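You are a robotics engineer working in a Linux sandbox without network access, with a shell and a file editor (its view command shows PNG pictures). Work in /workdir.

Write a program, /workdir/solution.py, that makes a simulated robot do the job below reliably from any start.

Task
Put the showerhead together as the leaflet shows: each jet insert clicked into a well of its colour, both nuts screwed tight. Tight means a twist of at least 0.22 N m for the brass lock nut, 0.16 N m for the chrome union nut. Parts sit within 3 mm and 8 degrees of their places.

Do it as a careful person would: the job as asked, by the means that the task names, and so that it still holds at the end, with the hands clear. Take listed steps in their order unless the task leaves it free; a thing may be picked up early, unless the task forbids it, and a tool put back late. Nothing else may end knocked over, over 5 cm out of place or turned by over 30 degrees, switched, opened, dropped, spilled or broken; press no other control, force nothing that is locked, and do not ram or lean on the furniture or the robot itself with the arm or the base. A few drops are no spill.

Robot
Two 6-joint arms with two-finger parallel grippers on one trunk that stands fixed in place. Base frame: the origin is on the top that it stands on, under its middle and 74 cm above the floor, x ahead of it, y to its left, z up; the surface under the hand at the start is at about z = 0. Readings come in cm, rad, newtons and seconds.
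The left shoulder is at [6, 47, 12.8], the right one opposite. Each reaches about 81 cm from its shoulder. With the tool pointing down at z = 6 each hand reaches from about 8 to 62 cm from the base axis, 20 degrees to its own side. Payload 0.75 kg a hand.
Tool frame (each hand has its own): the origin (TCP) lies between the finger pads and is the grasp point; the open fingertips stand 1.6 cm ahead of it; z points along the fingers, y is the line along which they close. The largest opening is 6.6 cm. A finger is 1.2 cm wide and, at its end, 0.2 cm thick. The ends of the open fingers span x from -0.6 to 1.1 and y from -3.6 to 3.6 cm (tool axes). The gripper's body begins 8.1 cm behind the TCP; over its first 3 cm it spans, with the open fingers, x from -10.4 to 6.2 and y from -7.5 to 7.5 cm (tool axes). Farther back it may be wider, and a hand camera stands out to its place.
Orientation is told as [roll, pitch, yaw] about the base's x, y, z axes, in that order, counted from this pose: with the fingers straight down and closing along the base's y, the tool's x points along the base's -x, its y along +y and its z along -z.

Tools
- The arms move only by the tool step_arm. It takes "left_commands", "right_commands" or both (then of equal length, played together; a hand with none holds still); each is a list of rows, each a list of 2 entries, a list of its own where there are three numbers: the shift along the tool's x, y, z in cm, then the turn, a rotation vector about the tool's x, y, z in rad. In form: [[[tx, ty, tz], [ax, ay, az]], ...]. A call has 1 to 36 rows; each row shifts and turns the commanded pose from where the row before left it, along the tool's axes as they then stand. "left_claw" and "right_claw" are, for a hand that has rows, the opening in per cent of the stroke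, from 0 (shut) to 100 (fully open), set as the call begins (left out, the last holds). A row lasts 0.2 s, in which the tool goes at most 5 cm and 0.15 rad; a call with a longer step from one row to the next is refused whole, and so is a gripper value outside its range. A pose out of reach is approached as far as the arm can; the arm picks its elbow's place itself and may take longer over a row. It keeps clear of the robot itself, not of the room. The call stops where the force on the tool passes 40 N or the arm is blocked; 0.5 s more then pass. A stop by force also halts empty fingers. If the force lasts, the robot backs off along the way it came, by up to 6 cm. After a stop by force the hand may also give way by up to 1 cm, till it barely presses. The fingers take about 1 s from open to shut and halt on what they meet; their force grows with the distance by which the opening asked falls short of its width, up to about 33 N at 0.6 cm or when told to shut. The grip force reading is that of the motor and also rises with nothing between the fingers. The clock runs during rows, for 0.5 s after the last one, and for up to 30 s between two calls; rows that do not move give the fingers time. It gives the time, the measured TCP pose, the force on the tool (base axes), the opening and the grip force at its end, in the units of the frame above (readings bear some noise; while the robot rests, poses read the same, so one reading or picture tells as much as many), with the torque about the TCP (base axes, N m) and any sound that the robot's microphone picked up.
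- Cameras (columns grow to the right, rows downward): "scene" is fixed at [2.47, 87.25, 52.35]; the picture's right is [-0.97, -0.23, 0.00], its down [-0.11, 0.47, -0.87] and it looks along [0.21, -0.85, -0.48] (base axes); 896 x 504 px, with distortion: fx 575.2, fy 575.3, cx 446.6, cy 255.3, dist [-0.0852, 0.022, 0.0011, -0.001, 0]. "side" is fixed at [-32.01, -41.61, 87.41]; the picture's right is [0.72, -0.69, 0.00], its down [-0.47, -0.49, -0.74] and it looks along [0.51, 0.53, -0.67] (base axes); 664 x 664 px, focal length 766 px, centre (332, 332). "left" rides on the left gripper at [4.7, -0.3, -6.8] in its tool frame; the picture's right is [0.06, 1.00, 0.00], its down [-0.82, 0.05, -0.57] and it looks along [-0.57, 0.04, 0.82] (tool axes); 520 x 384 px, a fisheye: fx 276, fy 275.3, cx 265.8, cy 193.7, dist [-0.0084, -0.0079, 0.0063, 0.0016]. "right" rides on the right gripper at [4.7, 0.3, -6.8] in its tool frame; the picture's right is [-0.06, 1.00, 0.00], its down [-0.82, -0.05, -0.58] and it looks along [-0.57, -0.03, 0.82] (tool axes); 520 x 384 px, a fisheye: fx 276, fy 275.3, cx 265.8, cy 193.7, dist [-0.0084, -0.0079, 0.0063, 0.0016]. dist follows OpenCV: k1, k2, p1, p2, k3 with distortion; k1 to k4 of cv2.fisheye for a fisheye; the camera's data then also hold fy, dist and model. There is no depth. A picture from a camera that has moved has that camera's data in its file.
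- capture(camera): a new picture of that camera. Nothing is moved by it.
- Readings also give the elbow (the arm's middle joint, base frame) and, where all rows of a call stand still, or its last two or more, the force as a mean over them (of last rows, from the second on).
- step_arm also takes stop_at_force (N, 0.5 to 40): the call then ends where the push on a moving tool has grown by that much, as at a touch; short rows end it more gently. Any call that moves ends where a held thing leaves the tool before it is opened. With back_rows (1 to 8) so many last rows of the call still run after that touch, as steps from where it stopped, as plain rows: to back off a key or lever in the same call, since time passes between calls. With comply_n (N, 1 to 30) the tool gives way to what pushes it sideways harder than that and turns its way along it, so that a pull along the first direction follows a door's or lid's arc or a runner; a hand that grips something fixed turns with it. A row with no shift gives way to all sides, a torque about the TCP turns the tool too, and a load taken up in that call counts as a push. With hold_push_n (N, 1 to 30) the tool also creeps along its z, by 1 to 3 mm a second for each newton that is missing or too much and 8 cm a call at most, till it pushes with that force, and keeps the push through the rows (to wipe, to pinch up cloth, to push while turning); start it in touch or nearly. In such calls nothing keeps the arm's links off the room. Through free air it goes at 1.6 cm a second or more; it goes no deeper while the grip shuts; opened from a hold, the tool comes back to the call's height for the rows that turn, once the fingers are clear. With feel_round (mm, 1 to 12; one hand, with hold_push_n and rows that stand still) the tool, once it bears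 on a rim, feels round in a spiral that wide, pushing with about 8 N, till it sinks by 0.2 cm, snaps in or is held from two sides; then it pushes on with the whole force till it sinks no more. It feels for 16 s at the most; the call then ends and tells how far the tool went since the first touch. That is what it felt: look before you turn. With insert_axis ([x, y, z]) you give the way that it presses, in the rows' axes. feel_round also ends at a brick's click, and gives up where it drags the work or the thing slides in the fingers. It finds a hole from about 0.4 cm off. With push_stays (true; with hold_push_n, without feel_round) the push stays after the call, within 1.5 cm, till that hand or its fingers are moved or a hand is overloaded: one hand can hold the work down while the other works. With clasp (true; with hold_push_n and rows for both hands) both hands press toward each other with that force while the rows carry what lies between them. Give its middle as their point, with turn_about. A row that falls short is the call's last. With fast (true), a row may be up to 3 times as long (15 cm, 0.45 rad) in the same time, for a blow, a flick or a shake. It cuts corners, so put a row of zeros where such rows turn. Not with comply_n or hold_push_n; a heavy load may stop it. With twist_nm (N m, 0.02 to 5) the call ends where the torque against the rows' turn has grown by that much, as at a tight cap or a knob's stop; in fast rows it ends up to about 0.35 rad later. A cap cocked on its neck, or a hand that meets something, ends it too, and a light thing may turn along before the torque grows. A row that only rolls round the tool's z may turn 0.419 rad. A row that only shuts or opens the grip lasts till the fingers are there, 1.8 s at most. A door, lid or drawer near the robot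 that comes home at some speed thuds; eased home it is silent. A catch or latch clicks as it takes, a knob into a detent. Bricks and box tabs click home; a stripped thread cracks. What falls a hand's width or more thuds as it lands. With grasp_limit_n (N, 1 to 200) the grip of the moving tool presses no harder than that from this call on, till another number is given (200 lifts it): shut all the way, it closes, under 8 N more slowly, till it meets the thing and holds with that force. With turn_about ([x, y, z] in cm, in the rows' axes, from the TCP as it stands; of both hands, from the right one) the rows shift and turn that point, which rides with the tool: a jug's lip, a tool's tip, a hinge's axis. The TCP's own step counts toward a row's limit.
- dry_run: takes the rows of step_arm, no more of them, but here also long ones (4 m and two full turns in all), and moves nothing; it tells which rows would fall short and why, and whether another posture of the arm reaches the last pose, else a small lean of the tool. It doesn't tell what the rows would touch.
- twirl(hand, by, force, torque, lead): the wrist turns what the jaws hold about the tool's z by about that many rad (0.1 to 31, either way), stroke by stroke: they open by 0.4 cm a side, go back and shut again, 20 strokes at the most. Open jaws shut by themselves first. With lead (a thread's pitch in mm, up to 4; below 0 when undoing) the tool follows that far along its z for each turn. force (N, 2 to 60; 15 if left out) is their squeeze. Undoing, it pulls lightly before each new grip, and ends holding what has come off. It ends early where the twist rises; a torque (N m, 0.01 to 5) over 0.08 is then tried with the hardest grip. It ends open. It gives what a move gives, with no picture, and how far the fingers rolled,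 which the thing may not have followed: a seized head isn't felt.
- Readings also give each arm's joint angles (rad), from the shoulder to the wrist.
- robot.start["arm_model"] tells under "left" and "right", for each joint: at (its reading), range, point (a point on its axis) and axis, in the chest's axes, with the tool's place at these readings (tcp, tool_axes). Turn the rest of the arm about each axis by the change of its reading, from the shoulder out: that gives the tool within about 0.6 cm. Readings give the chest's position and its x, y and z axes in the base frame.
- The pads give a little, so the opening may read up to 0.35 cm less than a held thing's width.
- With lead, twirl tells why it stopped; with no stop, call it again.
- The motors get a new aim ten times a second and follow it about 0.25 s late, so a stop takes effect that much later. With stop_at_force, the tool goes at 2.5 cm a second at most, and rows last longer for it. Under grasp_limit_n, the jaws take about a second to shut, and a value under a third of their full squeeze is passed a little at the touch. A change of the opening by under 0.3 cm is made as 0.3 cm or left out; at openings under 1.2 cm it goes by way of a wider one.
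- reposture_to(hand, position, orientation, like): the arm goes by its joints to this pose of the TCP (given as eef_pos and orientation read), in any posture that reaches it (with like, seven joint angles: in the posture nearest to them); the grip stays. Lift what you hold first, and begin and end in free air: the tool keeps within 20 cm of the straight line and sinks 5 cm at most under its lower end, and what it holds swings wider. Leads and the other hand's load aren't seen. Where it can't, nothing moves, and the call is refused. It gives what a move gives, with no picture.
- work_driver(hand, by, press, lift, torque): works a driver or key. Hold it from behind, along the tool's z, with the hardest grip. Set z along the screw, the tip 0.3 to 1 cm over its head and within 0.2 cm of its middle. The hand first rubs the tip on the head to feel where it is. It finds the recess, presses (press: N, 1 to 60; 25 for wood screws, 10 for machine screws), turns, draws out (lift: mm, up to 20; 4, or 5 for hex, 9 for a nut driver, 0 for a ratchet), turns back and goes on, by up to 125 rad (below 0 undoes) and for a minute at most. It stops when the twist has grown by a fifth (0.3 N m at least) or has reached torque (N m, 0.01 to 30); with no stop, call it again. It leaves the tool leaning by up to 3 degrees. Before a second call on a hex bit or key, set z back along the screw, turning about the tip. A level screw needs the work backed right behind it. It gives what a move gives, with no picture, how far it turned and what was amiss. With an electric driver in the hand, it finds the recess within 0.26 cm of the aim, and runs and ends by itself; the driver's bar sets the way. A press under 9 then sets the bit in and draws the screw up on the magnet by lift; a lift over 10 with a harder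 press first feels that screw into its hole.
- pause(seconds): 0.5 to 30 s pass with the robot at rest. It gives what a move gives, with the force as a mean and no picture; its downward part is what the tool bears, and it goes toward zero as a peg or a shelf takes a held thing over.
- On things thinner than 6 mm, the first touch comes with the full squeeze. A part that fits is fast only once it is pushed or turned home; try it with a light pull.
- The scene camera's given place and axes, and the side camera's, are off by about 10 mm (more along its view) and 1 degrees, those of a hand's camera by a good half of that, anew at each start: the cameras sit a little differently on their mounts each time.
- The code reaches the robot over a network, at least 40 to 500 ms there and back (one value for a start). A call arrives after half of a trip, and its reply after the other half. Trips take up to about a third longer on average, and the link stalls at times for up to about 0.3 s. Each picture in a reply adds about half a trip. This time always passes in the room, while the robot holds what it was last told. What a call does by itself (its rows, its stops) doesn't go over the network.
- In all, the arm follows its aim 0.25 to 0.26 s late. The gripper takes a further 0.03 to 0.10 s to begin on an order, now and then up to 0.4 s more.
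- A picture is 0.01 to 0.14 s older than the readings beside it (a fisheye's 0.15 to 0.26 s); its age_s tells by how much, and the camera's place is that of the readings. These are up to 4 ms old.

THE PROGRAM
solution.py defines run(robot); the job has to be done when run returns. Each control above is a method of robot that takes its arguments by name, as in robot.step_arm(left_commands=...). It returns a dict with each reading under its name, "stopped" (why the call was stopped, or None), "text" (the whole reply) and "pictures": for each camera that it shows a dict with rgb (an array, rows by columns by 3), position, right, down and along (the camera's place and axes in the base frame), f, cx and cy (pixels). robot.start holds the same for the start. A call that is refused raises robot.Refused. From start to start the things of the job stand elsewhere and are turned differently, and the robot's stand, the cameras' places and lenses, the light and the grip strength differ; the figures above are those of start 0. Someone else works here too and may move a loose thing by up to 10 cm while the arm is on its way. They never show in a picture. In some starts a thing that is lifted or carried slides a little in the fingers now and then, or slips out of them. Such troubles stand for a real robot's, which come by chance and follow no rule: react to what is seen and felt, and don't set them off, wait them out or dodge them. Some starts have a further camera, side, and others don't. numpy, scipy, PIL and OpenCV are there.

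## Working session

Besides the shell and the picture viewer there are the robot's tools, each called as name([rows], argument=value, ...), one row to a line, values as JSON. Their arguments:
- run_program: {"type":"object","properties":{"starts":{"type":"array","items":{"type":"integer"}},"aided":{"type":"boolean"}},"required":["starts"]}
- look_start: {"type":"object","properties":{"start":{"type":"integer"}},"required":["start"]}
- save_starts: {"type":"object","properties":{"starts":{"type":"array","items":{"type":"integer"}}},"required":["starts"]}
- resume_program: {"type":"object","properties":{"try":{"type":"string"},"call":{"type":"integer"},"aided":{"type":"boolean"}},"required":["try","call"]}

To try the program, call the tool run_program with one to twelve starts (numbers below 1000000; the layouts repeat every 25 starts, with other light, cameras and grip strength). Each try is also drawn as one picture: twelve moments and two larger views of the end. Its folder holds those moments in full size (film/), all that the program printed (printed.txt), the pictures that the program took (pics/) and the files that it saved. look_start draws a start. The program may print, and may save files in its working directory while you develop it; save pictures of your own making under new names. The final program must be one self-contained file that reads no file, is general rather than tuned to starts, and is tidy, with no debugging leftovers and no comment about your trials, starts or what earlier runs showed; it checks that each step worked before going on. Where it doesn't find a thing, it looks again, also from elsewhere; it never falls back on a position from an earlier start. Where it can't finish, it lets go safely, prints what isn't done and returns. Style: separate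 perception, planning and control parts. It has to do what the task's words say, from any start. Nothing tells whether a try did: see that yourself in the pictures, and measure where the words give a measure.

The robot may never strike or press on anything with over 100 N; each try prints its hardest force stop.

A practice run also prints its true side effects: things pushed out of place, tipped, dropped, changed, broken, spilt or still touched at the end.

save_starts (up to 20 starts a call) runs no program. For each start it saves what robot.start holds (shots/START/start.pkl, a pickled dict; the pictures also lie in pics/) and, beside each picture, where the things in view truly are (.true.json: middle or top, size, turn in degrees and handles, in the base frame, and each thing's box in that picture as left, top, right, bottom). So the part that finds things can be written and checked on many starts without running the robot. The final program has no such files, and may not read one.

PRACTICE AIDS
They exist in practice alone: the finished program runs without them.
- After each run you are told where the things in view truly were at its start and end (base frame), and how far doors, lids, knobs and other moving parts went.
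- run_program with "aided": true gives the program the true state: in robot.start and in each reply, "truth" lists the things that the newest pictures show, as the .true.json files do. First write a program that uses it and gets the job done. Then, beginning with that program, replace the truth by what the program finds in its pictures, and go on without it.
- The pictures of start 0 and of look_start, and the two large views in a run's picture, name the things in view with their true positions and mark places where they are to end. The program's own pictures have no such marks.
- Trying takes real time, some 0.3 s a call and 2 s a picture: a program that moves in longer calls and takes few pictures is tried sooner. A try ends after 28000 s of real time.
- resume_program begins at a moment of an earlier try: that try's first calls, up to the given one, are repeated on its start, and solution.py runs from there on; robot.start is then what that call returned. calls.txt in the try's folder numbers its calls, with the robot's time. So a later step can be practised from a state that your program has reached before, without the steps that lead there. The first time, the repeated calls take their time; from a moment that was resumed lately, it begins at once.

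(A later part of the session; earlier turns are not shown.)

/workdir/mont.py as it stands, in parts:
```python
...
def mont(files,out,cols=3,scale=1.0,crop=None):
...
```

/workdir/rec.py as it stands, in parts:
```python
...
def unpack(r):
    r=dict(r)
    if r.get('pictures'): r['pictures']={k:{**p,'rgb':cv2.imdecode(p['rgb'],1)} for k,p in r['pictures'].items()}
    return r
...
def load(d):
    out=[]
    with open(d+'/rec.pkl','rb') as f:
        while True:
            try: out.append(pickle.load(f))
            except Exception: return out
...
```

```bash
cd /workdir && cat src/60_arm.py src/70_handling.py
```

```text
# =============================================================================
# Control: one arm
# =============================================================================

STILL = [[0.0, 0.0, 0.0], [0.0, 0.0, 0.0]]
# Paces, as shares of the full one.
CREEP, SLOW = 0.07, 0.4
Load = namedtuple("Load", "shape hold")


class Arm:
    """Moves a tool to true poses, making up for the joints' friction.

    Friction acts like play: a joint only follows once its command leads by a few mrad. The arm
    keeps track of how much of that play is taken up, and leads the command accordingly.
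    """

    PLAY = np.array([0.003, 0.011, 0.0075, 0.003, 0.0033, 0.002])
    STIFFNESS = np.array([100.0, 530.0, 170.0, 40.0, 90.0, 30.0])
    MOST_LEAD = 0.12
    ROW_SHIFT, ROW_TURN, ROWS = 3.6, 0.115, 36

    def __init__(self, robot, side):
        self.robot, self.side = robot, side
        self.model = ArmModel(robot.start, side)
        self.bias, self.load, self.snaps = np.zeros(6), None, 0
        self.read(robot.start)
        self.aim = self.joints.copy()

    def read(self, reply):
        self.snaps += "snap" in reply["text"]
        axes = Rotation.from_euler("xyz", reply[self.side + "_orientation"]).as_matrix() @ FINGERS_DOWN
        joints = np.array(reply[self.side + "_joint angles"])[self.model.used]
        exact = self.model.joints_at(frame(reply[self.side + "_eef_pos"], axes), joints)
        self.joints = joints if exact is None else exact
        self.opening = reply[self.side + "_gripper_width"]
        self.force = np.array(reply.get(self.side + "_mean force", reply[self.side + "_contact_force"]))
        self.twist = -axes[:, 2] @ reply[self.side + "_torque"]

    @property
    def pose(self):
        return self.model.tool(self.joints)

    def look(self):
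        picture = self.robot.capture(camera=self.side)["pictures"][self.side]
        return View(picture, self.model, self.joints, self.opening)

    def step(self, rows, opening=None, **options):
        if opening is not None:
            options[self.side + "_claw"] = float(np.clip(100 * opening / FULL_OPENING, 0, 100))
        reply = self.robot.step_arm(**{self.side + "_commands": rows}, **options)
        self.read(reply)
        return reply

    def shut(self, force):
        self.step([STILL] * 7, 0.0, grasp_limit_n=force)

    def open(self, opening):
        self.relax()
        self.step([STILL] * 4, opening)
        self.load = None

    def rows_through(self, aims):
        """Rows that take the command through these joint aims."""
        rows, previous = [], self.model.chain(self.aim)[0]
        for aim in aims:
            pose = self.model.chain(aim)[0]
            move = inverse(previous) @ pose
            shift, turn = move[:3, 3], rotation_vector(move[:3, :3])
            parts = int(max(np.linalg.norm(shift) / 4.9, np.linalg.norm(turn) / 0.148)) + 1
            for k in range(parts):
                rows.append([(rotation(-turn * k / parts) @ shift / parts).tolist(), (turn / parts).tolist()])
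            previous = pose
        return rows

    def command(self, aims, opening=None, rest=0, **options):
        """Takes the command through joint aims; tells whether the arm went along to the end."""
        rows = self.rows_through(aims) + [STILL] * rest
        for part in np.array_split(np.arange(len(rows)), -(-len(rows) // self.ROWS)):
            reply = self.step([rows[i] for i in part], opening, **options)
            if reply["stopped"] or "out of reach" in reply["text"]:
                self.start_afresh()
                return False
            opening = None
        self.aim = aims[-1]
        if np.abs(self.aim - self.joints).max() > self.MOST_LEAD:
            self.start_afresh()
            return False
        return True

    def start_afresh(self):
        """After the robot has set the command by itself, takes it to lie where the tool is."""
        self.aim = self.joints.copy()

    def follow(self, path, opening=None, rest=0, **options):
        """Goes through joint readings, one a row; tells whether it got to the end unstopped."""
        direction, previous, turning_point, aims = np.zeros(6), self.joints, self.joints, [self.aim]
        for joints in path:
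            moves = np.abs(joints - previous) > 0.0006
            turning_point = np.where(moves & (np.sign(joints - previous) != direction), previous, turning_point)
            direction = np.where(moves, np.sign(joints - previous), direction)
            previous = np.where(moves, joints, previous)
            aims.append(np.where(direction != 0, joints + self.bias + self.PLAY * direction, self.aim))
        aims[0] = (aims[0] + aims[1]) / 2
        if not self.command(aims, opening, rest, **options):
            return False
        if np.linalg.norm(self.force) < 4.5:
            lead = self.aim - self.joints
            trust = np.clip((self.joints - turning_point) * direction / 0.015, 0.0, 1.0) * np.where(
                np.abs(self.joints - turning_point) < 0.04, 0.5, 1.0)
            self.bias = np.clip(self.bias + trust * (lead - self.PLAY * direction - self.bias),
                                lead - 1.15 * self.PLAY, lead + 1.15 * self.PLAY)
        return True

    def push(self, force):
        """Leads the command so that the tool's push on what it touches comes nearer to straight down with this force."""
        jacobian = self.model.jacobian(self.joints, apply(self.pose, FINGERTIP))[:3] / 100
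        step = jacobian.T @ (self.force - force * UP) / self.STIFFNESS * [0, 1, 1, 0, 1, 0]
        return self.command([self.aim + share * step for share in (0.3, 0.6, 0.85, 1.0)], rest=3)

    def relax(self):
        """Takes back the command's lead, so that the tool no longer presses on anything."""
        slack = np.clip(self.aim, *(self.joints + self.bias + side * self.PLAY for side in (-1, 1)))
        if np.abs(slack - self.aim).max() > 0.002:
            self.command([(self.aim + slack) / 2, slack])

    def path(self, postures, pace):
        """Joint readings, one a row, that sweep through the postures and slow down at each."""
        path, joints = [], self.joints
        for posture in postures:
            if posture is not postures[-1] and np.abs(posture - joints).max() < 0.01:
                continue
            knots, joints = np.array([joints] + sweep(self.model, joints, posture)), posture
            poses = [self.model.tool(knot) for knot in knots]
            steps = np.array([difference(*pair) for pair in zip(poses[1:], poses)])
            rows = np.maximum(np.linalg.norm(steps[:, :3], axis=1) / self.ROW_SHIFT,
                              np.linalg.norm(steps[:, 3:], axis=1) / self.ROW_TURN) / pace
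            lengths = np.r_[0.0, np.cumsum(rows + 1e-6)]
            speeds = np.r_[np.ones(int(lengths[-1]) + 1), 0.4, 0.1]
            marks = np.cumsum(speeds) / speeds.sum() * lengths[-1]
            path += list(np.array([np.interp(marks, lengths, column) for column in knots.T]).T)
        return path

    def travel(self, postures, pace=1.0, **options):
        return self.follow(self.path(postures, pace), **options)

    def move(self, pose, pace=1.0, **options):
        """Goes straight to a tool pose nearby; tells whether it got there unstopped."""
        posture = self.model.readings_for(pose, self.joints, slack=True)
        return posture is not None and self.travel([posture], pace, **options)

    def settle(self, goal, point=FINGERTIP, tolerance=(0.06, 0.15)):
        """Brings a point of the tool to goal, to within a level and an upright tolerance; gives what is missing."""
        for attempt in range(8):
            here = apply(self.pose, point)
            miss = goal - here
            if attempt == 7 or (np.hypot(*miss[:2]) < tolerance[0] and abs(miss[2]) < tolerance[1]):
                return miss
            outward = heading(bearing(here - self.model.shoulder))
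            axes = np.array([cross(UP, outward), UP, outward])
            errors, jacobian = axes @ miss, axes @ self.model.jacobian(self.joints, here)[:3]
            wanted = np.abs(errors) > [0.55 * tolerance[0], 0.8 * tolerance[1], 0.55 * tolerance[0]]
            wanted[2] |= wanted[1]
            joints = np.array([0, 1, 4 if abs(errors[2]) < 0.3 else 2])[wanted]
            step = np.zeros(6)
            step[joints] = np.linalg.solve(jacobian[wanted][:, joints], errors[wanted])
            self.follow([self.joints + share * step for share in (0.4, 0.75, 1.0)])

    def lower(self, tool, heights, firmness=4.5):
        """Goes down by way of these heights over a tool pose, until the tool bears on something; tells whether it does."""
        free = np.clip(self.force[2], 0.0, 3.0)
        for height in heights:
            if not self.move(shifted(tool, height * UP), CREEP, rest=2) or self.force[2] > free + firmness:
                return True
        return False
# =============================================================================
# Control: looking round, and taking and putting down parts
# =============================================================================

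# Where to look for the face plate, and from which sides: distance, turn, pitch and roll.
PLATE_SEARCH = ((32.0, 8.0), (32.0, 24.0), (32.0, -8.0), (20.0, 8.0), (44.0, 12.0))
CALIBRATION_VIEWS = {"left": ((19, -70, 0, 0), (19, 70, 10, 0), (19, 0, -25, 0), (19, 0, 10, 22)),
                     "right": ((19, -45, 0, 0), (19, 45, 0, 0), (19, 0, -25, 0), (19, 0, 0, 22))}


class Handling:
    """Both arms, of which one works while the other is parked. The builder mounts; the helper passes parts to it."""

    def __init__(self, robot):
        self.builder, self.helper = self.arms = Arm(robot, "left"), Arm(robot, "right")
        self.world = World([arm.model.shoulder for arm in self.arms])
        self.at_work = list(self.arms)

    def go(self, arm, posture, opening=None):
        """Takes an arm to a posture by a clear way."""
        for other in self.at_work:
            if other is not arm:
                self.travel(other, parking_place(other.model))
        self.at_work = [arm]
        self.travel(arm, posture, opening)

    def travel(self, arm, posture, opening=None):
        points = hand_points(round(max(arm.opening, opening or 0.0), 1))
        if arm.load is not None:
            points = np.vstack([points, apply(arm.load.hold, arm.load.shape.surface)])
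        way = None if posture is None else route(arm.model, Space(self.world), arm.joints, posture, points)
        if way is None:
            raise Trouble(f"the {arm.side} arm has no clear way")
        arrived = arm.travel(way, 1.0 if arm.load is None else 0.7, opening=opening, rest=1)
        self.check_grip(arm)
        if not arrived:
            raise Trouble(f"the {arm.side} arm was stopped on its way")

    def park(self):
        for arm in self.at_work:
            self.travel(arm, parking_place(arm.model))
        self.at_work = []

    def look_at(self, arm, target, sides):
        """A view of the target from the first of these sides where the hand has room."""
        postures = (viewpoint(arm.model, target, *side) for side in sides)
        space, points = Space(self.world), hand_points(FULL_OPENING)
        self.go(arm, first(posture for posture in postures if posture is not None
                           and space.gap(apply(arm.model.tool(posture), points)) > 1.2), FULL_OPENING)
        return arm.look()

    def calibrate(self):
        """Finds the kit, and with it each arm's errors."""
        calibration = Calibration()
        for arm in self.arms:
            for (x, y), turn in zip(PLATE_SEARCH * 2, itertools.cycle((0, 30, -30))):
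                target = np.array([x, y, WELL_TOP]) if self.world.kit is None else self.world.kit.stem(WELL_TOP)
                view = self.look_at(arm, target, [(25, turn, 15)])
                if calibration.add_fingers(view) and calibration.add_kit(view):
                    break
            else:
                raise Trouble(f"the {arm.side} hand's camera does not show the face plate")
            self.world.kit = calibration.kit
            for distance, turn, pitch, roll in CALIBRATION_VIEWS[arm.side]:
                for extra in (0, 15, -15):
                    side = (distance + abs(extra) / 5, turn + extra, pitch, roll)
                    if calibration.add_kit(self.look_at(arm, calibration.kit.stem(WELL_TOP), [side])):
                        break

    def search(self, shapes, most_looks):
        """Looks round until none of these shapes is missing."""
        for count in range(most_looks):
            if not set(shapes) & set(self.world.missing()):
                return
            arm, spot = next_look(self.world, self.arms, self.at_work)
            turn = 0 if count < 12 else (35, -35, 0)[count % 3]
            self.world.count_look(spot)
            with contextlib.suppress(Trouble):
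                self.world.update(self.look_at(arm, spot, [(26, turn), (26, 0), (28, 60), (28, -60), (28, 130, 0), (28, -130, 0)]))

    def look_closely(self, part):
        """Makes sure of how a part lies or leans, by a near view of its top."""
        middle = part.shape.middle(part.pose)
        arm = self.builder if flat_distance(middle, self.builder.model.shoulder) < 54 else self.helper
        facing = bearing(-part.pose[:3, 2]) - bearing(middle - arm.model.shoulder)
        sides = [(distance, np.degrees(wrapped(facing + aside)), -10) for distance in (15, 17.5)
                 for aside in (0.0, 0.6, -0.6, np.pi, 1.2, -1.2)]
        seen = self.world.inspect(self.look_at(arm, middle, sides + [(24, 0)]), part)
        if seen is not None:
            self.world.replace(seen, seen._replace(distance=min(seen.distance, NEAR)))

    def choose(self, shapes, failed):
        """The part of one of these shapes that is easiest to take, and how to take it."""
        for _ in range(6):
            self.search(shapes, 40)
            parts = [part for shape in shapes for part in self.world.found(shape)[:self.world.left_to_mount(shape)]]
            doubtful = [part for part in parts if tilt_of(part.pose) > 3.0 and part.distance > NEAR]
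            if not doubtful:
                break
            for part in doubtful:
                self.look_closely(part)
        plans, models = [], [arm.model for arm in self.arms]
        for part in sorted(parts, key=lambda part: tilt_of(part.pose)):
            grasp = Planner(self.world, self.builder.model, part).grasp(models, part.pose, failed)
            plans += [] if grasp is None else [(part, grasp)]
            if grasp is not None and grasp.cost < 0.3:
                break
        if not plans:
            raise Trouble("it cannot be taken where it lies" if parts else "it is not to be found")
        return min(plans, key=lambda plan: plan[1].cost)

    def fetch(self, shapes):
        """Gets a part of one of these shapes into the builder's hand, in a hold from above."""
        failed = []
        for _ in range(14):
            for arm in self.arms:
                if arm.load is not None and (arm is self.helper or abs(slant_of(arm.load.hold)) > UPRIGHT):
                    self.put_down(arm)
            if self.builder.load is not None:
                return
            part, grasp = self.choose(shapes, failed)
            try:
                self.take(self.builder if grasp.model is self.builder.model else self.helper, part, grasp)
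            except Trouble as trouble:
                print(f"{part.shape.name}: {trouble}")
                failed.append(grasp.tool)
        raise Trouble("it could not be taken")

    def take(self, arm, part, grasp):
        """Takes a part up, unless a near look shows that it is not where it was."""
        shape = part.shape
        self.go(arm, arm.model.readings_for(backed_off(grasp.tool, grasp.hover)), grasp.opening)
        view = arm.look()
        seen = self.world.inspect(view, part)
        self.world.update(view)
        if seen is None or moved(part, seen):
            return
        tool = tool_for(grasp.hold, seen.pose, grasp.tool[:3, :3])
        if not self.close_in(arm, tool):
            arm.move(backed_off(tool, grasp.hover), SLOW)
            raise Trouble("the fingers do not get round it")
        hold = inverse(arm.pose) @ seen.pose
        arm.shut(GRIPS[shape].force)
        if not fits_between(shape, arm.opening):
            arm.open(grasp.opening)
            arm.move(backed_off(tool, grasp.hover), SLOW)
            raise Trouble("the fingers missed it")
        self.world.clear(seen)
        arm.load = Load(shape, shifted(hold, [0.0, -shape.middle(hold)[1], 0.0]))
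        self.lift(arm, 3.5)
        self.check_hold(arm)

    @staticmethod
    def close_in(arm, tool):
        """Brings the open fingers round a part, along their length; tells whether they got there freely."""
        for distance, pace in ((0.7, SLOW), (0.3, CREEP), (0.0, CREEP)):
            if not arm.move(backed_off(tool, distance), pace) or -arm.force @ tool[:3, 2] > 10.0:
                return False
        return np.linalg.norm(arm.settle(apply(tool, FINGERTIP), FINGERTIP, (0.1, 0.15))) < 0.4

    def lift(self, arm, height):
        start = arm.pose
        arm.move(shifted(start, 0.5 * UP), 2 * CREEP)
        arm.travel(raised(arm.model, arm.joints, start[2, 3] + height)[-1:], SLOW, rest=1)
        self.check_grip(arm)

    def check_grip(self, arm):
        if arm.load is not None and not fits_between(arm.load.shape, arm.opening):
            self.world.look_again(arm.pose[:3, 3] * [1, 1, 0])
            name, arm.load = arm.load.shape.name, None
            raise Trouble(f"the {name} slipped out of the fingers")

    def check_hold(self, arm, least_slip=0.0):
        """Sees how the part now lies in the fingers."""
        self.check_grip(arm)
        hold, share = fit_held(arm.look(), *arm.load)
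        if share > 0.3 and np.linalg.norm((hold - arm.load.hold)[:3, 3]) >= least_slip:
            arm.load = arm.load._replace(hold=hold)
        return arm.load.hold

    def put_down(self, arm):
        """Lets go of the held part on a free spot, standing if that can be."""
        shape, hold = arm.load
        placing = Planner(self.world, self.builder.model, Part(shape, arm.pose @ hold)).placing(arm.model, hold)
        if placing is None:
            raise Trouble(f"there is no room to put down the {shape.name}")
        self.go(arm, arm.model.readings_for(shifted(placing.tool, 1.5 * UP)))
        level, hold = shape.lowest(placing.rest), self.check_hold(arm)
        tool = shifted(placing.tool, (level - shape.lowest(placing.tool @ hold)) * UP)
        arm.move(shifted(tool, 0.7 * UP), SLOW / 2)
        arm.lower(tool, (0.35, 0.1, -0.1, -0.3), 3.5)
        self.check_grip(arm)
        arm.open(min(arm.opening + 1.6, FULL_OPENING))
        self.lift(arm, 3.5)
        part = Part(shape, placing.rest, level, World.FOUND + 0.01, 2 * NEAR)
        self.world.loose.append(part)
        if tilt_of(tool @ hold) > 5.0:
            self.world.inspect(self.look_at(arm, shape.middle(part.pose), [(17, turn) for turn in (0, 60, -60)]), part)
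```

```bash
cd /workdir && cat src/75_assembly.py src/80_job.py; cat tracer.py lg.sh ed.py collect.py
```

```text
# =============================================================================
# Control: mounting the parts
# =============================================================================

# The twist that a nut needs, in N m, and its thread's pitch.
THREADS = {LOCK_NUT: (0.22, 0.14), UNION_NUT: (0.16, 0.16)}
STROKE = 4.8
# Where to try a part in turn, as shifts from where its place is seen to be.
TRIALS = [np.zeros(3)] * 2 + [size * heading(np.radians(turn)) for size, turns in ((0.15, (0, 180, 90, 270)), (0.28, (45, 225, 135, 315)))
                              for turn in turns]


class Assembly(Handling):
    """Builds the showerhead up on its face plate."""

    def __init__(self, robot):
        super().__init__(robot)
        self.stack = None

    def prepare(self):
        self.calibrate()
        self.stack = Stack(self.world.kit)
        self.search(PARTS_LIST, 24)
        self.stack.measure(self.look_at_stack(WELL_TOP))

    def look_at_stack(self, height, turn=0):
        """Two slanting views of the plate's axis at this height, from both sides of a turn."""
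        arm, target = self.builder, apply(self.stack.pose, height * UP)
        nearer = np.sign(wrapped(bearing(-arm.pose[:3, 0]) - bearing(target - arm.model.shoulder))) or 1.0
        return [self.look_at(arm, target, [(distance, turn + side * 50, -10) for distance in (16, 18, 20, 22)])
                for side in (nearer, -nearer)]

    def mount(self):
        """Mounts the part in the builder's hand, and sees that it is home."""
        arm, shape = self.builder, self.builder.load.shape
        yaw = mounting_yaw(arm.model, self.stack, shape)
        self.set_in(shape, yaw)
        if shape in INSERTS.values():
            self.click_in(shape, yaw)
        else:
            arm.open(arm.opening + GRIPS[shape].width / 2.5)
        if shape in THREADS:
            self.screw_on(shape)
        self.lift(arm, 3.5)
        self.confirm(shape)

    def set_in(self, shape, yaw):
        """Lowers the held part onto its place, until it rests there."""
        arm, seat = self.builder, SEATS[shape]
        for trial, shift in enumerate(TRIALS):
            def tool_at(height):
                return tool_for(arm.load.hold, shifted(self.stack.target(shape, height), shift), tool_axes(yaw))

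            if trial == 0:
                self.go(arm, arm.model.readings_for(tool_at(seat.entry + 1.3)))
            else:
                arm.move(tool_at(seat.entry + 1.3), SLOW / 2, rest=1)
            hold = self.check_hold(arm)
            for height in (0.8, 0.5, 0.25):
                arm.move(tool_at(seat.entry + height), CREEP)
            arm.settle(apply(tool_at(seat.entry + 0.25), hold[:3, 3]), hold[:3, 3], (0.08, 0.2))
            arm.lower(tool_at(0.0), descent(seat))
            if self.height_of_load() > seat.rest + 0.22:
                arm.push(10.0)
                arm.lower(tool_at(0.0), [height for height in descent(seat) if height < self.height_of_load() - 0.2], 8.0)
            self.check_hold(arm, least_slip=0.35)
            if self.height_of_load() < seat.rest + 0.25:
                return
            arm.relax()
        raise Trouble("it does not go onto its place")

    def height_of_load(self):
        return apply(inverse(self.stack.pose), (self.builder.pose @ self.builder.load.hold)[:3, 3])[2]

    def click_in(self, shape, yaw):
        """Presses the insert that rests in its well until it clicks: held at first, and then with shut fingertips."""
        arm, snaps = self.builder, self.builder.snaps
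        self.press(snaps, 26.0)
        arm.open(arm.opening + 1.0)
        if arm.snaps > snaps:
            return
        top = self.stack.target(shape, SEATS[shape].rest + shape.height)[:3, 3]
        tool = frame(top - tool_axes(yaw) @ FINGERTIP, tool_axes(yaw))
        arm.move(shifted(tool, 1.0 * UP), SLOW / 2)
        arm.step([STILL] * 5, 0.6)
        arm.move(shifted(tool, 0.4 * UP), CREEP)
        arm.settle(top + 0.4 * UP, FINGERTIP, (0.12, 0.2))
        arm.lower(tool, (0.1, -0.15, -0.4, -0.6))
        self.press(snaps, 31.0)
        arm.relax()

    def press(self, snaps, most):
        """Presses down ever harder, until one more snap is heard or the force has grown to most."""
        arm = self.builder
        for _ in range(7):
            if arm.snaps > snaps or arm.force[2] > most or not arm.push(min(max(arm.force[2], 8.0) + 9.0, most + 5.0)):
                return

    def screw_on(self, shape):
        """Turns the nut that rests on its thread, stroke by stroke, until it is tight."""
        arm, (needed, pitch), seat = self.builder, THREADS[shape], SEATS[shape]
        height, nearly_tight, free = seat.rest, False, []
        for _ in range(16):
            height = self.grip_nut(shape, height)
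            if nearly_tight:
                twist = self.tighten(1.55 * needed, np.median(free))
                nearly_tight = twist > 0.65 * needed
                if twist > 1.25 * needed:
                    arm.open(arm.opening + 1.3)
                    return
            else:
                nearly_tight = not self.turn_nut(pitch, free)
            arm.open(arm.opening + 1.3)
        raise Trouble("it does not get tight")

    def grip_nut(self, shape, height):
        """Grips the nut round the wrist's own axis, with the wrist turned back; gives the nut's height."""
        arm = self.builder
        arm.travel([np.r_[arm.joints[:5], STROKE / 2]], 1.25, rest=1)
        fit = self.stack.sight([arm.look()], shape, height)
        if fit.share > 0.4:
            height = float(np.clip(fit.pose[2, 3] - self.stack.pose[2, 3], SEATS[shape].home, SEATS[shape].rest + 0.3))
        foot = (fit.pose if fit.share > 0.4 else self.stack.target(shape, height))[:3, 3]
        tips = np.r_[foot[:2], self.stack.pose[2, 3] + height + GRIPS[shape].tips]
        axes = turn_onto(arm.pose[:3, 2], -UP) @ arm.pose[:3, :3]
        arm.move(frame(tips + FINGERTIP[2] * UP, axes), CREEP)
        arm.settle(tips, FINGERTIP * UP, (0.08, 0.12))
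        arm.shut(GRIPS[shape].force)
        return height

    def turn_nut(self, pitch, free):
        """One stroke, sinking with the thread; tells whether it ran freely to its end, and notes the twist of that."""
        arm, start = self.builder, self.builder.joints
        end = arm.model.readings_for(shifted(arm.pose, -(0.04 + pitch * STROKE / (2 * np.pi)) * UP), start, slack=True)
        for quarter in np.array_split(np.linspace(start, end - [0, 0, 0, 0, 0, STROKE], 49)[1:], 4):
            if not arm.follow(quarter, twist_nm=0.1):
                free += [0.1] * (not free)
                return False
            free.append(arm.twist)
        return True

    def tighten(self, goal, free):
        """Turns on in small steps until the twist beyond that of a free run reaches goal; gives the most that it did."""
        arm, most = self.builder, 0.0
        for step in range(36):
            arm.command([arm.aim - [0, 0, 0, 0, 0, 0.04]])
            most = max(most, arm.twist - free)
            if most >= goal or (step > 12 and most < 0.4 * goal):
                break
        return most

    def confirm(self, shape):
        """Sees that the part just mounted is at its place, and where the plate now is."""
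        home = SEATS[shape].home
        self.world.mounted.append(Part(shape, self.stack.target(shape, home)))
        for turn in (0, 35):
            views = self.look_at_stack(home + shape.height / 2, turn)
            fit = self.stack.sight(views, shape, home)
            miss = fit.pose[:3, 3] - self.stack.target(shape, home)[:3, 3]
            if fit.share > 0.4 and np.hypot(*miss[:2]) < 0.5 and abs(miss[2]) < 0.3 and tilt_of(fit.pose) < 7.0:
                self.stack.add(shape)
                self.stack.measure(views)
                return
        self.world.mounted.pop()
        raise Trouble("it is not seen at its place")
# =============================================================================
# The job
# =============================================================================

def build(assembly):
    """Mounts the parts in the leaflet's order; the inserts in any order."""
    assembly.prepare()
    for shape in PARTS_LIST:
        shapes = [other for other in INSERTS.values() if assembly.world.left_to_mount(other)] or [shape]
        for attempt in range(5):
            try:
                assembly.fetch(shapes)
                assembly.mount()
                break
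            except Trouble as trouble:
                print(f"{' or '.join(other.name for other in shapes)}: {trouble}")
        else:
            return


def run(robot):
    assembly = Assembly(robot)
    try:
        build(assembly)
    except Trouble as trouble:
        print(trouble)
    assembly.park()
    left = [shape.name for shape in dict.fromkeys(PARTS_LIST) if assembly.world.left_to_mount(shape)]
    print("Not mounted: " + ", ".join(left) if left else "The showerhead is put together.")
"""dev: traces the program's steps into out.txt (also in replays)."""
import sys;sys.path.append('/workdir')
import sol,rec,numpy as np,time,cv2
from sol import *
np.set_printoptions(precision=2,suppress=True,linewidth=200)
R=[None];T=[0];DEPTH=[0];ON=[True];HOOK={}
def now():
    r=R[0];T[0]=getattr(r,'last',r.start).get('time_s',T[0]);return f"[{r.n} t{T[0]:.0f}]"
def say(*a): print(now(),' '*DEPTH[0],*a)
def truth(shape,mid):
    T=[t for t in (R[0].truth or []) if t['name']==shape.name]
    if not T: return ''
    t=min(T,key=lambda t:np.linalg.norm(np.array(t['centre'])-mid));return f"err{mid-np.array(t['centre'])} T{t['tilt']}"
def show(x):
    if isinstance(x,Part): m=x.shape.middle(x.pose);return f"<{x.shape.name} {m} t{tilt_of(x.pose):.0f} h{np.degrees(bearing(x.pose[:3,2])):.0f} s{x.score:.2f} d{x.distance:.0f} {truth(x.shape,m)}>"
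    if isinstance(x,Grasp): return f"<grasp c{x.cost:.1f} {'L' if x.model.shoulder[1]>0 else 'R'} slant{np.degrees(slant_of(x.hold)):.0f} tilt{angle_between(x.tool[:3,2],-UP):.0f} yaw{np.degrees(bearing(-x.tool[:3,0])):.0f}>"
    if isinstance(x,Shape): return x.name
    if isinstance(x,Arm): return x.side
    if isinstance(x,Fit): return f"<fit {x.pose[:3,3]} t{tilt_of(x.pose):.1f} share{x.share:.2f}>"
    if isinstance(x,(list,tuple)): return '('+', '.join(map(show,x[:7]))+')'
    if isinstance(x,np.ndarray) and x.shape==(4,4): return f"P{x[:3,3]}"
    if isinstance(x,View): return 'view'
    if isinstance(x,float): return f'{x:.2f}'
    return str(x)
def patch(cls,name,before=None,after=None):
    raw=cls.__dict__[name] if isinstance(cls,type) else getattr(cls,name);static=isinstance(raw,staticmethod);f=raw.__func__ if static else raw
    def g(*a,**k):
        if before: say(name,before(*a,**k))
        DEPTH[0]+=bool(before)
        try: r=f(*a,**k)
        except Trouble as e:
            if before or after: say(name,'TROUBLE',e)
            raise
        finally: DEPTH[0]-=bool(before)
        if after:
            t=after(r,*a,**k)
            if t is not None: say(name,'->',t)
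        if name in HOOK: HOOK[name](r,*a,**k)
        return r
    setattr(cls,name,staticmethod(g) if static else g)
def state(a):
    foot=f" foot{(a.pose@a.load.hold)[:3,3]}" if a.load else f" tip{apply(a.pose,FINGERTIP)}"
    return f"{foot} F{a.force} o{a.opening}"+(f" snaps{a.snaps}" if a.snaps else '')
def odd(r,a,*x,**k):
    t=[l for l in r['text'].split('\n') if not l.startswith(('left_','right_','chest','time_s','left joints','right joints'))]
    return ' | '.join(t)[:200]+state(a) if t else None
patch(Arm,'step',after=odd)
patch(Arm,'lower',after=lambda r,a,*x:f"{r}{state(a)}")
patch(Arm,'push',after=lambda r,a,f:f"{f}{state(a)}")
patch(Arm,'shut',after=lambda r,a,f:state(a))
patch(Arm,'settle',after=lambda r,a,*x:f"{r}" if np.abs(r).max()>.12 else None)
patch(Calibration,'add_kit',after=lambda r,c,v:None if r else 'MISSED')
patch(Calibration,'add_fingers',after=lambda r,c,v:None if r else 'MISSED')
CAL=[None];_s=Calibration.solve
def solve(c): _s(c);CAL[0]=c
Calibration.solve=solve
patch(Handling,'calibrate',after=lambda r,h:f"{h.world.kit.place} rms {np.sqrt((CAL[0].misses.reshape(-1,6)**2).mean(1)).round(1)}")
patch(sol,'next_look',after=lambda r,w,*a:f"{show(r)} missing {len(w.missing())}")
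patch(Assembly,'prepare',after=lambda r,h:'\n'+'\n'.join('      '+show(p) for p in h.world.loose if p.score<.7 or tilt_of(p.pose)>3)+f" n={len(h.world.loose)} missing {show(h.world.missing())}")
patch(Handling,'take',before=lambda h,a,p,g:show(p)+show(g))
patch(World,'inspect',after=lambda r,*a:show(r))
def held(r,v,sh,h):
    m=sh.middle(v.tool@r[0]);return f"{h[:3,3]} sl{np.degrees(slant_of(h)):.1f} => {r[0][:3,3]} sl{np.degrees(slant_of(r[0])):.1f} share{r[1]:.2f} {truth(sh,m)}"
patch(sol,'fit_held',after=held)
patch(Handling,'put_down',before=lambda h,a:state(a))
patch(Handling,'look_closely',before=lambda h,p:show(p))
patch(Assembly,'mount',before=lambda h:show(h.builder.load.shape)+' '+show(h.stack.target(h.builder.load.shape,SEATS[h.builder.load.shape].rest)))
patch(Stack,'measure',after=lambda r,s,v:f"{r} {s.pose[:3,3]} yaw{np.degrees(bearing(s.pose[:3,0])):.1f}")
patch(Stack,'sight',after=lambda r,s,v,sh,h:show(r)+' '+truth(sh,sh.middle(r.pose)))
patch(Assembly,'turn_nut',after=lambda r,h,p,f:f"{r} {np.array(f[-4:])}{state(h.builder)} j6 {h.builder.joints[5]:.2f}")
patch(Assembly,'tighten',after=lambda r,h,g,f:f"free {f:.2f} goal {g:.2f} got {r:.2f}{state(h.builder)} j6 {h.builder.joints[5]:.2f}")
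def traced(robot):
    open('sol.py','w').write(open(sol.__file__).read());open('tracer.py','w').write(open(__file__).read());R[0]=robot;sol.run(robot)
run=rec.wrap(traced)
def replay(d,stop=None):
    R[0]=rec.Replay('/workdir/runs/'+d,stop)
    try: sol.run(R[0])
    except rec.End as e: print(e)
#!/bin/bash
# lg.sh run 'from-pattern' lines
awk -v pat="$2" '$0~pat{p=1} p' /workdir/runs/$1/out.txt | grep -v 'next_look' | sed 's/  */ /g; s/ snaps[0-9]*//' | cut -c1-${4:-170} | head -${3:-30}
def sub(f,*pairs):
    f='/workdir/'+f;s=open(f).read()
    for a,b in zip(pairs[::2],pairs[1::2]):
        assert s.count(a)==1,(f,s.count(a),a)
        s=s.replace(a,b)
    open(f,'w').write(s)
"""dev: replays runs (with the sol.py saved in the run folder if any) and pickles the views given to perception steps."""
import sys,os;d=sys.argv[1]
sys.path.insert(0,'/workdir/runs/'+d)
import io,contextlib,pickle,copy
import tracer
from tracer import *
D={'held':[],'inspect':[],'sight':[]}
def T(sh): return [t for t in (R[0].truth or []) if t['name']==sh.name]
def lite(v):
    return v
HOOK['fit_held']=lambda r,v,sh,h:D['held'].append((R[0].n,v,sh.name,h,r,T(sh)))
HOOK['inspect']=lambda r,w,v,p:D['inspect'].append((R[0].n,v,p._replace(shape=p.shape.name),r and r._replace(shape=r.shape.name),T(p.shape)))
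with contextlib.redirect_stdout(io.StringIO()) as o: replay(d)
print(o.getvalue()[-150:])
pickle.dump(D,open(f'/tmp/col_{d}.pkl','wb'));print({k:len(v) for k,v in D.items()})
```

```bash
cd /workdir && ls runs | tail -12; for s in 018_start0 018_start1 018_start8 017_start5; do echo == $s; ./lg.sh $s 'take .*<rubber washer' 16 200; done
```

```text
016_start19
016_start5
017_start19
017_start5
018_start0
018_start1
018_start11
018_start12
018_start13
018_start3
018_start4
018_start8
== 018_start0
[408 t755] take <rubber washer [37.28 22.52 1.31] t2 h147 s0.68 d37 err[ 0.78 0.02 -0.79] T0><grasp c0.2 L slant-0 tilt2 yaw-38>
[410 t755] inspect -> <rubber washer [36.67 23.08 2.06] t0 h-39 s0.62 d11 err[ 0.17 0.58 -0.04] T0>
[410 t755] take <rubber washer [36.67 23.08 2.06] t0 h-39 s0.62 d11 err[ 0.17 0.58 -0.04] T0><grasp c0.0 L slant-0 tilt0 yaw-38>
[412 t755] inspect -> <rubber washer [36.71 23.06 2.06] t0 h-20 s0.62 d12 err[ 0.21 0.56 -0.04] T0>
[416 t783] settle -> [0.06 0.01 0.14]
[417 t786] shut -> tip[36.66 23.06 1.55] F[-0.29 0.52 2.75] o3.19
[420 t786] fit_held -> [ 0.2 -0. 1.41] sl-0.2 => [0.25 0.02 1.4 ] sl-1.3 share0.65 err[ 0.21 0.53 -0.04] T1
[420 t786] mount rubber washer P[29.66 10.25 6.81]
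[422 t786] fit_held -> [0.25 0.02 1.4 ] sl-1.3 => [0.2 0.01 1.48] sl-3.2 share0.55 err[ 0.55 0.44 -0.04] T1
[426 t800] settle -> [ 0.01 -0.06 0.18]
[430 t808] lower -> True foot[29.83 10.19 7.33] F[0.51 1.23 9.12] o3.17
[431 t810] push -> 10.0 foot[29.83 10.19 7.29] F[ 0.87 0.52 10.12] o3.15
[434 t816] lower -> False foot[29.83 10.11 6.87] F[ 0.78 -0.23 7.49] o3.15
[435 t816] fit_held -> [0.2 0.01 1.48] sl-3.2 => [0.17 0.01 1.22] sl20.9 share0.28 err[ 0.7 0.17 -0.57] T27
[443 t816] sight -> <fit [29.69 10.28 7.29] t8.0 share0.37> err[ 0.51 0.55 -0.44] T27
[447 t816] sight -> <fit [29.7 10.21 7.69] t12.7 share0.40> err[ 0.54 0.47 -0.05] T27
== 018_start1
[357 t788] take <rubber washer [41.23 22.67 2.17] t3 h179 s0.76 d15 err[-0.27 0.17 0.07] T0><grasp c0.0 L slant-0 tilt3 yaw-35>
[359 t788] inspect -> <rubber washer [41.26 22.65 2.13] t0 h-178 s0.83 d11 err[-0.24 0.15 0.03] T0>
[364 t832] shut -> tip[41.23 22.74 1.9 ] F[-0.88 0.63 0.47] o3.23
[367 t832] fit_held -> [ 0.24 -0. 1.65] sl-0.5 => [0.1 0.01 1.73] sl-3.4 share0.71 err[-0.18 0.07 0.05] T0
[367 t832] mount rubber washer P[33.86 10.17 6.73]
[369 t832] fit_held -> [0.1 0.01 1.73] sl-3.4 => [0.09 0.01 1.73] sl-2.9 share0.75 err[-0.11 0.1 -0.09] T3
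[374 t851] settle -> [-0.03 0.03 0.15]
[378 t861] lower -> True foot[33.94 10.09 7.25] F[ 0.43 -0.61 8.01] o3.21
[379 t863] push -> 10.0 foot[33.96 10.14 7.02] F[-0.17 0.15 6.54] o3.19
[381 t868] lower -> False foot[33.94 10.16 6.77] F[ 0.02 -0.05 7.43] o3.15
[382 t868] fit_held -> [0.09 0.01 1.73] sl-2.9 => [0.2 0. 1.02] sl-2.6 share0.23 err[-0.21 0.08 -0.22] T26
[390 t868] sight -> <fit [33.88 10.14 7.7 ] t22.4 share0.69> err[-0.18 0.02 -0.06] T26
[394 t868] sight -> <fit [33.87 10.15 7.73] t24.8 share0.77> err[-0.19 0.04 -0.03] T26
[394 t868] mount TROUBLE it is not seen at its place
rubber washer: it is not seen at its place
rubber washer: it is not to be found
== 018_start8
[393 t762] take <rubber washer [42.22 22.46 2.06] t0 h122 s0.84 d30 err[ 0.72 -0.04 -0.04] T0><grasp c0.0 L slant-0 tilt0 yaw-34>
[395 t762] inspect -> <rubber washer [42.13 22.51 2. ] t0 h-33 s0.70 d11 err[ 0.63 0.01 -0.1 ] T0>
[399 t790] shut -> tip[42.04 22.54 1.64] F[ 0.38 -0.51 1.86] o3.23
[402 t790] fit_held -> [ 0.25 -0. 1.58] sl0.1 => [0.16 0.01 1.62] sl-0.2 share0.70 err[ 0.66 -0.1 -0.14] T3
[402 t790] mount rubber washer P[34.73 10.28 6.66]
[404 t790] fit_held -> [0.16 0.01 1.62] sl-0.2 => [0.15 0.01 1.63] sl0.3 share0.70 err[ 0.54 0.03 -0.14] T3
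[412 t813] lower -> True foot[34.78 10.22 6.63] F[ 3.61 -4.62 7.99] o3.23
[413 t813] fit_held -> [0.15 0.01 1.63] sl0.3 => [ 0.26 -0. 1.42] sl-2.2 share0.45 err[0.45 0.11 0.05] T4
[421 t813] sight -> <fit [34.71 10.33 6.62] t1.8 share0.67> err[ 0.5 0.03 -0.11] T0
[421 t813] measure -> True [34.71 10.31 -0.02] yaw-0.4
[421 t813] take <brass lock nut [26.49 29.6 2.11] t0 h76 s0.77 d25 err[ 0.69 0.1 -0.09] T0><grasp c0.1 L slant-0 tilt0 yaw-85>
[423 t813] inspect -> <brass lock nut [26.46 29.64 2.13] t0 h11 s0.85 d12 err[ 0.66 0.14 -0.07] T0>
[427 t839] shut -> tip[26.44 29.73 1.34] F[0.17 0.32 6.23] o3.65
[430 t839] fit_held -> [0.25 0. 2.21] sl0.1 => [0.1 0.02 2.18] sl-0.5 share0.70 err[ 0.71 0.03 -0.11] T0
[430 t839] mount brass lock nut P[34.7 10.31 7.48]
[432 t839] fit_held -> [0.1 0.02 2.18] sl-0.5 => [0.12 0.02 2.19] sl0.8 share0.66 err[ 0.57 0. -0.13] T1
== 017_start5
[404 t766] take <rubber washer [41.54 22.78 1.24] t0 h-91 s0.66 d28 err[ 0.04 0.28 -0.86] T0><grasp c0.2 L slant-0 tilt0 yaw-34>
[406 t766] inspect -> <rubber washer [41.3 22.71 1.96] t0 h-47 s0.71 d12 err[-0.2 0.21 -0.14] T0>
[409 t791] settle -> [ 0.06 -0.01 0.14]
[410 t794] shut -> tip[41.13 22.8 1.61] F[-0.04 0.1 1.37] o3.25
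[413 t794] fit_held -> [ 0.2 -0. 1.61] sl-0.1 => [0.02 0.01 1.58] sl-0.7 share0.72 err[-0.13 0.11 -0.17] T2
[413 t794] mount rubber washer P[33.88 10.2 6.7 ]
[415 t794] fit_held -> [0.02 0.01 1.58] sl-0.7 => [0.03 0.01 1.58] sl-0.1 share0.71 err[-0.18 0.1 -0.09] T3
[424 t819] lower -> True foot[33.93 10.11 6.68] F[-1.41 1.57 12.86] o3.25
[425 t819] fit_held -> [0.03 0.01 1.58] sl-0.1 => [0.11 0.01 1.48] sl-0.9 share0.46 err[-0.19 0.23 -0.03] T0
[433 t819] sight -> <fit [33.82 10.25 6.64] t1.6 share0.65> err[-0.19 0.16 -0.1 ] T0
[433 t819] measure -> True [33.86 10.22 0.01] yaw0.3
[433 t819] take <brass lock nut [12.12 23.04 1.13] t0 h-116 s0.79 d34 err[-0.28 -0.06 -0.17] T0><grasp c0.0 L slant-0 tilt0 yaw-76>
[435 t819] inspect -> <brass lock nut [12.18 23.12 1.22] t0 h-98 s0.80 d12 err[-0.22 0.02 -0.08] T0>
[439 t847] shut -> tip[12.13 23.08 0.47] F[-0.2 1.42 -0.1 ] o3.61
[442 t847] fit_held -> [ 0.25 -0. 2.17] sl0.1 => [0.27 0. 2.2 ] sl1.0 share0.62 err[-0.15 0.03 -0.11] T0
[442 t847] mount brass lock nut P[33.86 10.22 7.51]
```

```bash
cd /workdir && ls runs/018_start1 runs/018_start1/pics | head -20; ls runs/018_start1/pics | wc -l; sed -n 365,395p runs/018_start1/calls.txt | cut -c1-200; cat mont.py rec.py
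```

```text
runs/018_start1:
calls.txt
film
film.png
out.txt
pics
printed.txt
rec.pkl
sol.py
solution.py
tracer.py

runs/018_start1/pics:
000_left.json
000_left.png
000_right.json
000_right.png
000_scene.json
000_scene.png
000_side.json
484
365 833.9 s step_arm
366 836.2 s step_arm
367 836.6 s capture
368 841.4 s step_arm
369 841.8 s capture
370 844.3 s step_arm
371 846.0 s step_arm
372 847.7 s step_arm
373 849.4 s step_arm
374 851.1 s step_arm
375 853.4 s step_arm
376 855.7 s step_arm
377 858.1 s step_arm
378 860.9 s step_arm
379 863.2 s step_arm
380 865.5 s step_arm
381 867.8 s step_arm
382 868.2 s capture
383 869.8 s step_arm
384 872.1 s step_arm
385 873.9 s step_arm
386 876.2 s step_arm
387 880.1 s step_arm
388 880.5 s capture
389 885.7 s step_arm
390 886.0 s capture
391 889.2 s step_arm
392 889.6 s capture
393 894.8 s step_arm
394 895.2 s capture
395 900.0 s step_arm
import sys,cv2,numpy as np
def mont(files,out,cols=3,scale=1.0,crop=None):
    ims=[]
    for f in files:
        im=cv2.imread(f) if isinstance(f,str) else f
        if crop: im=im[crop[1]:crop[3],crop[0]:crop[2]]
        im=cv2.resize(im,None,fx=scale,fy=scale,interpolation=cv2.INTER_CUBIC if scale>1 else cv2.INTER_AREA)
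        if isinstance(f,str): cv2.putText(im,f.split('/')[-1][:-4],(3,14),0,0.5,(0,255,255),1)
        ims.append(im)
    H=max(i.shape[0] for i in ims);W=max(i.shape[1] for i in ims)
    ims=[cv2.copyMakeBorder(i,0,H-i.shape[0],0,W-i.shape[1],0) for i in ims]
    while len(ims)%cols: ims.append(np.zeros_like(ims[0]))
    cv2.imwrite(out,np.vstack([np.hstack(ims[i:i+cols]) for i in range(0,len(ims),cols)]))
if __name__=='__main__':
    a=sys.argv[1:]; crop=None
    if a[3].startswith('c'): crop=[int(x) for x in a.pop(3)[1:].split(',')]
    mont(a[3:],a[0],int(a[1]),float(a[2]),crop)
"""dev: records every call and reply; Replay feeds them back offline."""
import pickle,time,sys,traceback,cv2,numpy as np
def pack(r):
    r=dict(r)
    if r.get('pictures'):
        r['pictures']={k:{**p,'rgb':cv2.imencode('.png',np.ascontiguousarray(p['rgb']),[cv2.IMWRITE_PNG_COMPRESSION,1])[1]} for k,p in r['pictures'].items()}
    return r
def unpack(r):
    r=dict(r)
    if r.get('pictures'): r['pictures']={k:{**p,'rgb':cv2.imdecode(p['rgb'],1)} for k,p in r['pictures'].items()}
    return r
class Rec:
    def __init__(s,robot):
        s._r=robot;s.start=robot.start;s.Refused=robot.Refused;s._f=open('rec.pkl','wb');s.n=0;s.last=robot.start;s.truth=robot.start.get('truth')
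        pickle.dump(('start',{},pack(robot.start)),s._f)
    def __getattr__(s,name):
        def call(**kw):
            try: r=getattr(s._r,name)(**kw)
            except s.Refused as e:
                pickle.dump((name,kw,{'refused':str(e)}),s._f);s._f.flush();raise
            s.n+=1;s.last=r;s.truth=r.get('truth',s.truth)
            pickle.dump((name,kw,pack(r)),s._f);s._f.flush();return r
        return call
def load(d):
    out=[]
    with open(d+'/rec.pkl','rb') as f:
        while True:
            try: out.append(pickle.load(f))
            except Exception: return out
class End(BaseException): pass
class Replay:
    class Refused(Exception): pass
    def __init__(s,d,stop=None): s.L=load(d);s.start=unpack(s.L[0][2]);s.n=0;s.stop=stop;s.truth=s.start.get('truth')
    def __getattr__(s,name):
        def call(**kw):
            s.n+=1
            if s.n>=len(s.L) or (s.stop and s.n>s.stop): raise End('end')
            n,k,r=s.L[s.n]
            if n!=name: raise End(f'diverged at {s.n}: {n} recorded, {name} asked')
            if 'refused' in r: raise s.Refused(r['refused'])
            s.last=r;s.truth=r.get('truth',s.truth);return unpack(r)
        return call
def wrap(fn):
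    def run(robot):
        so=sys.stdout;sys.stdout=open('out.txt','w',buffering=1);t=time.time();c=time.process_time()
        try: fn(Rec(robot))
        except Exception: traceback.print_exc(file=sys.stdout);print(traceback.format_exc()[-300:],file=so)
        print('real',round(time.time()-t),'cpu',round(time.process_time()-c));sys.stdout.close();sys.stdout=so
    return run
```

```bash
cd /workdir && python3 - <<'E'
import rec,mont,cv2
ims=[]
for d,ns in (('018_start1',(359,369,382,388)),('018_start0',(412,422,435,441))):
    L=rec.load('runs/'+d)
    for n in ns:
        r=rec.unpack(L[n][2]); 
        if 'pictures' not in r or not r['pictures']: print(d,n,'none');continue
        im=r['pictures']['left']['rgb'][:,:,::-1].copy()
        ims.append(im[90:300,150:380])
mont.mont(ims,'v/a.png',4,1.8)
E
```

```text
(no output)
```

View /workdir/v/a.png

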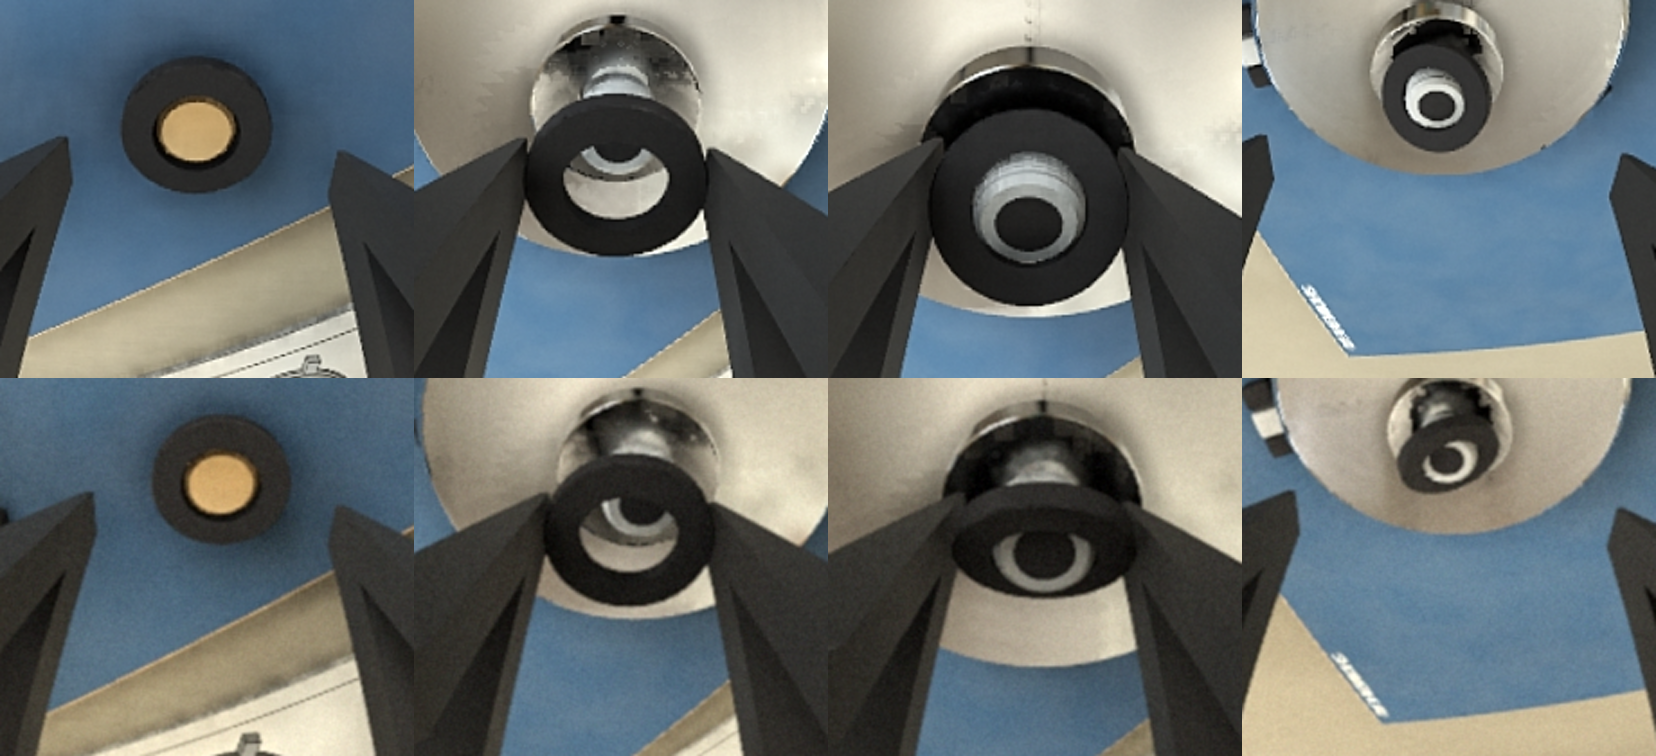

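```bash
cd /workdir && cat devsol.py build.py; grep -n -i "washer" runs/012*/out.txt runs/012*/printed.txt 2>/dev/null | head; cat runs/012*/solution.py | head -60
```

```text
import sys; sys.path.insert(0,'/workdir'); sys.dont_write_bytecode=True
from tracer import run
import glob,sys
s='\n\n'.join(open(f).read().rstrip('\n')+'\n' for f in sorted(glob.glob('/workdir/src/*.py')))
open('/workdir/sol.py','w').write(s)
if 'final' in sys.argv: open('/workdir/solution.py','w').write(s)
print(len(s.splitlines()),'lines')
runs/012_start10/out.txt:39:rubber washer seen [41.08 22.54  2.05] 0.67 ([41.5, 22.5, 2.1], 0, -90.0)
import sys; sys.path.insert(0,'/workdir')
from ex2 import *
def main(robot):
    L,R,kit,cal=resume(robot,'010_start10')
    held=pick(R,SHELL,[38.9,-11.4,.9],3.85,4.0,200)
    spot=np.array([25.5,-4.,.9]);held=bring(R,SHELL,held,spot,z=9);down(R,held,spot,(.8,.6));leave(R,SHELL,held,4)
    cruise(R,P([30,-32,22],30))
    cruise(L,P(kit.stem()+[-1,1,4],-50,10));stem(L,kit);c=kit.stem()
    held=pick(L,SHELL,spot,3.85,4.0,200);held=bring(L,SHELL,held,c-3.55*UP,z=14.6)
    down(L,held,c,(4.6,4.3,4.,3.2,2.5,2.2,1.9,1.6,1.3,1.));leave(L,SHELL,held,4,5);stem(L,kit);c=kit.stem()
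    held=pick(L,WASHER,foot_of(robot,WASHER),-.05,3.3,8);held=bring(L,WASHER,held,c)
    down(L,held,c,(8.2,7.9,7.6,7.2,6.9,6.6,6.3,6.));leave(L,WASHER,held,3.3,4);stem(L,kit);c=kit.stem()
    held=pick(L,LOCK_NUT,foot_of(robot,LOCK_NUT),.5,3.8,200,x=.05,yaw=-.6);held=bring(L,LOCK_NUT,held,c)
    down(L,held,c,(8.2,7.9,7.6,7.3,7.));print(robot.n,tr(L,LOCK_NUT,c));v=L.look();snap(v,LOCK_NUT,L.pose@held,'on');print(tr(L,LOCK_NUT,c))
    for k in range(4):
        twirl(L,by=6.3,force=30,torque=.3,lead=2.);v=L.look();f=align([v],LOCK_NUT.outline,frame((L.pose@held)[:3,3]),(8,5,3,2),lambda q:q[:2,2]/.05);snap(v,LOCK_NUT,f.pose,'tw');print(f.pose[:3,3],f.share,tr(L,LOCK_NUT,c))
    L.move(shifted(L.pose,4*UP),pace=.4,rest=1);say(L,'up');L.look()
run=rec.wrap(main)
```

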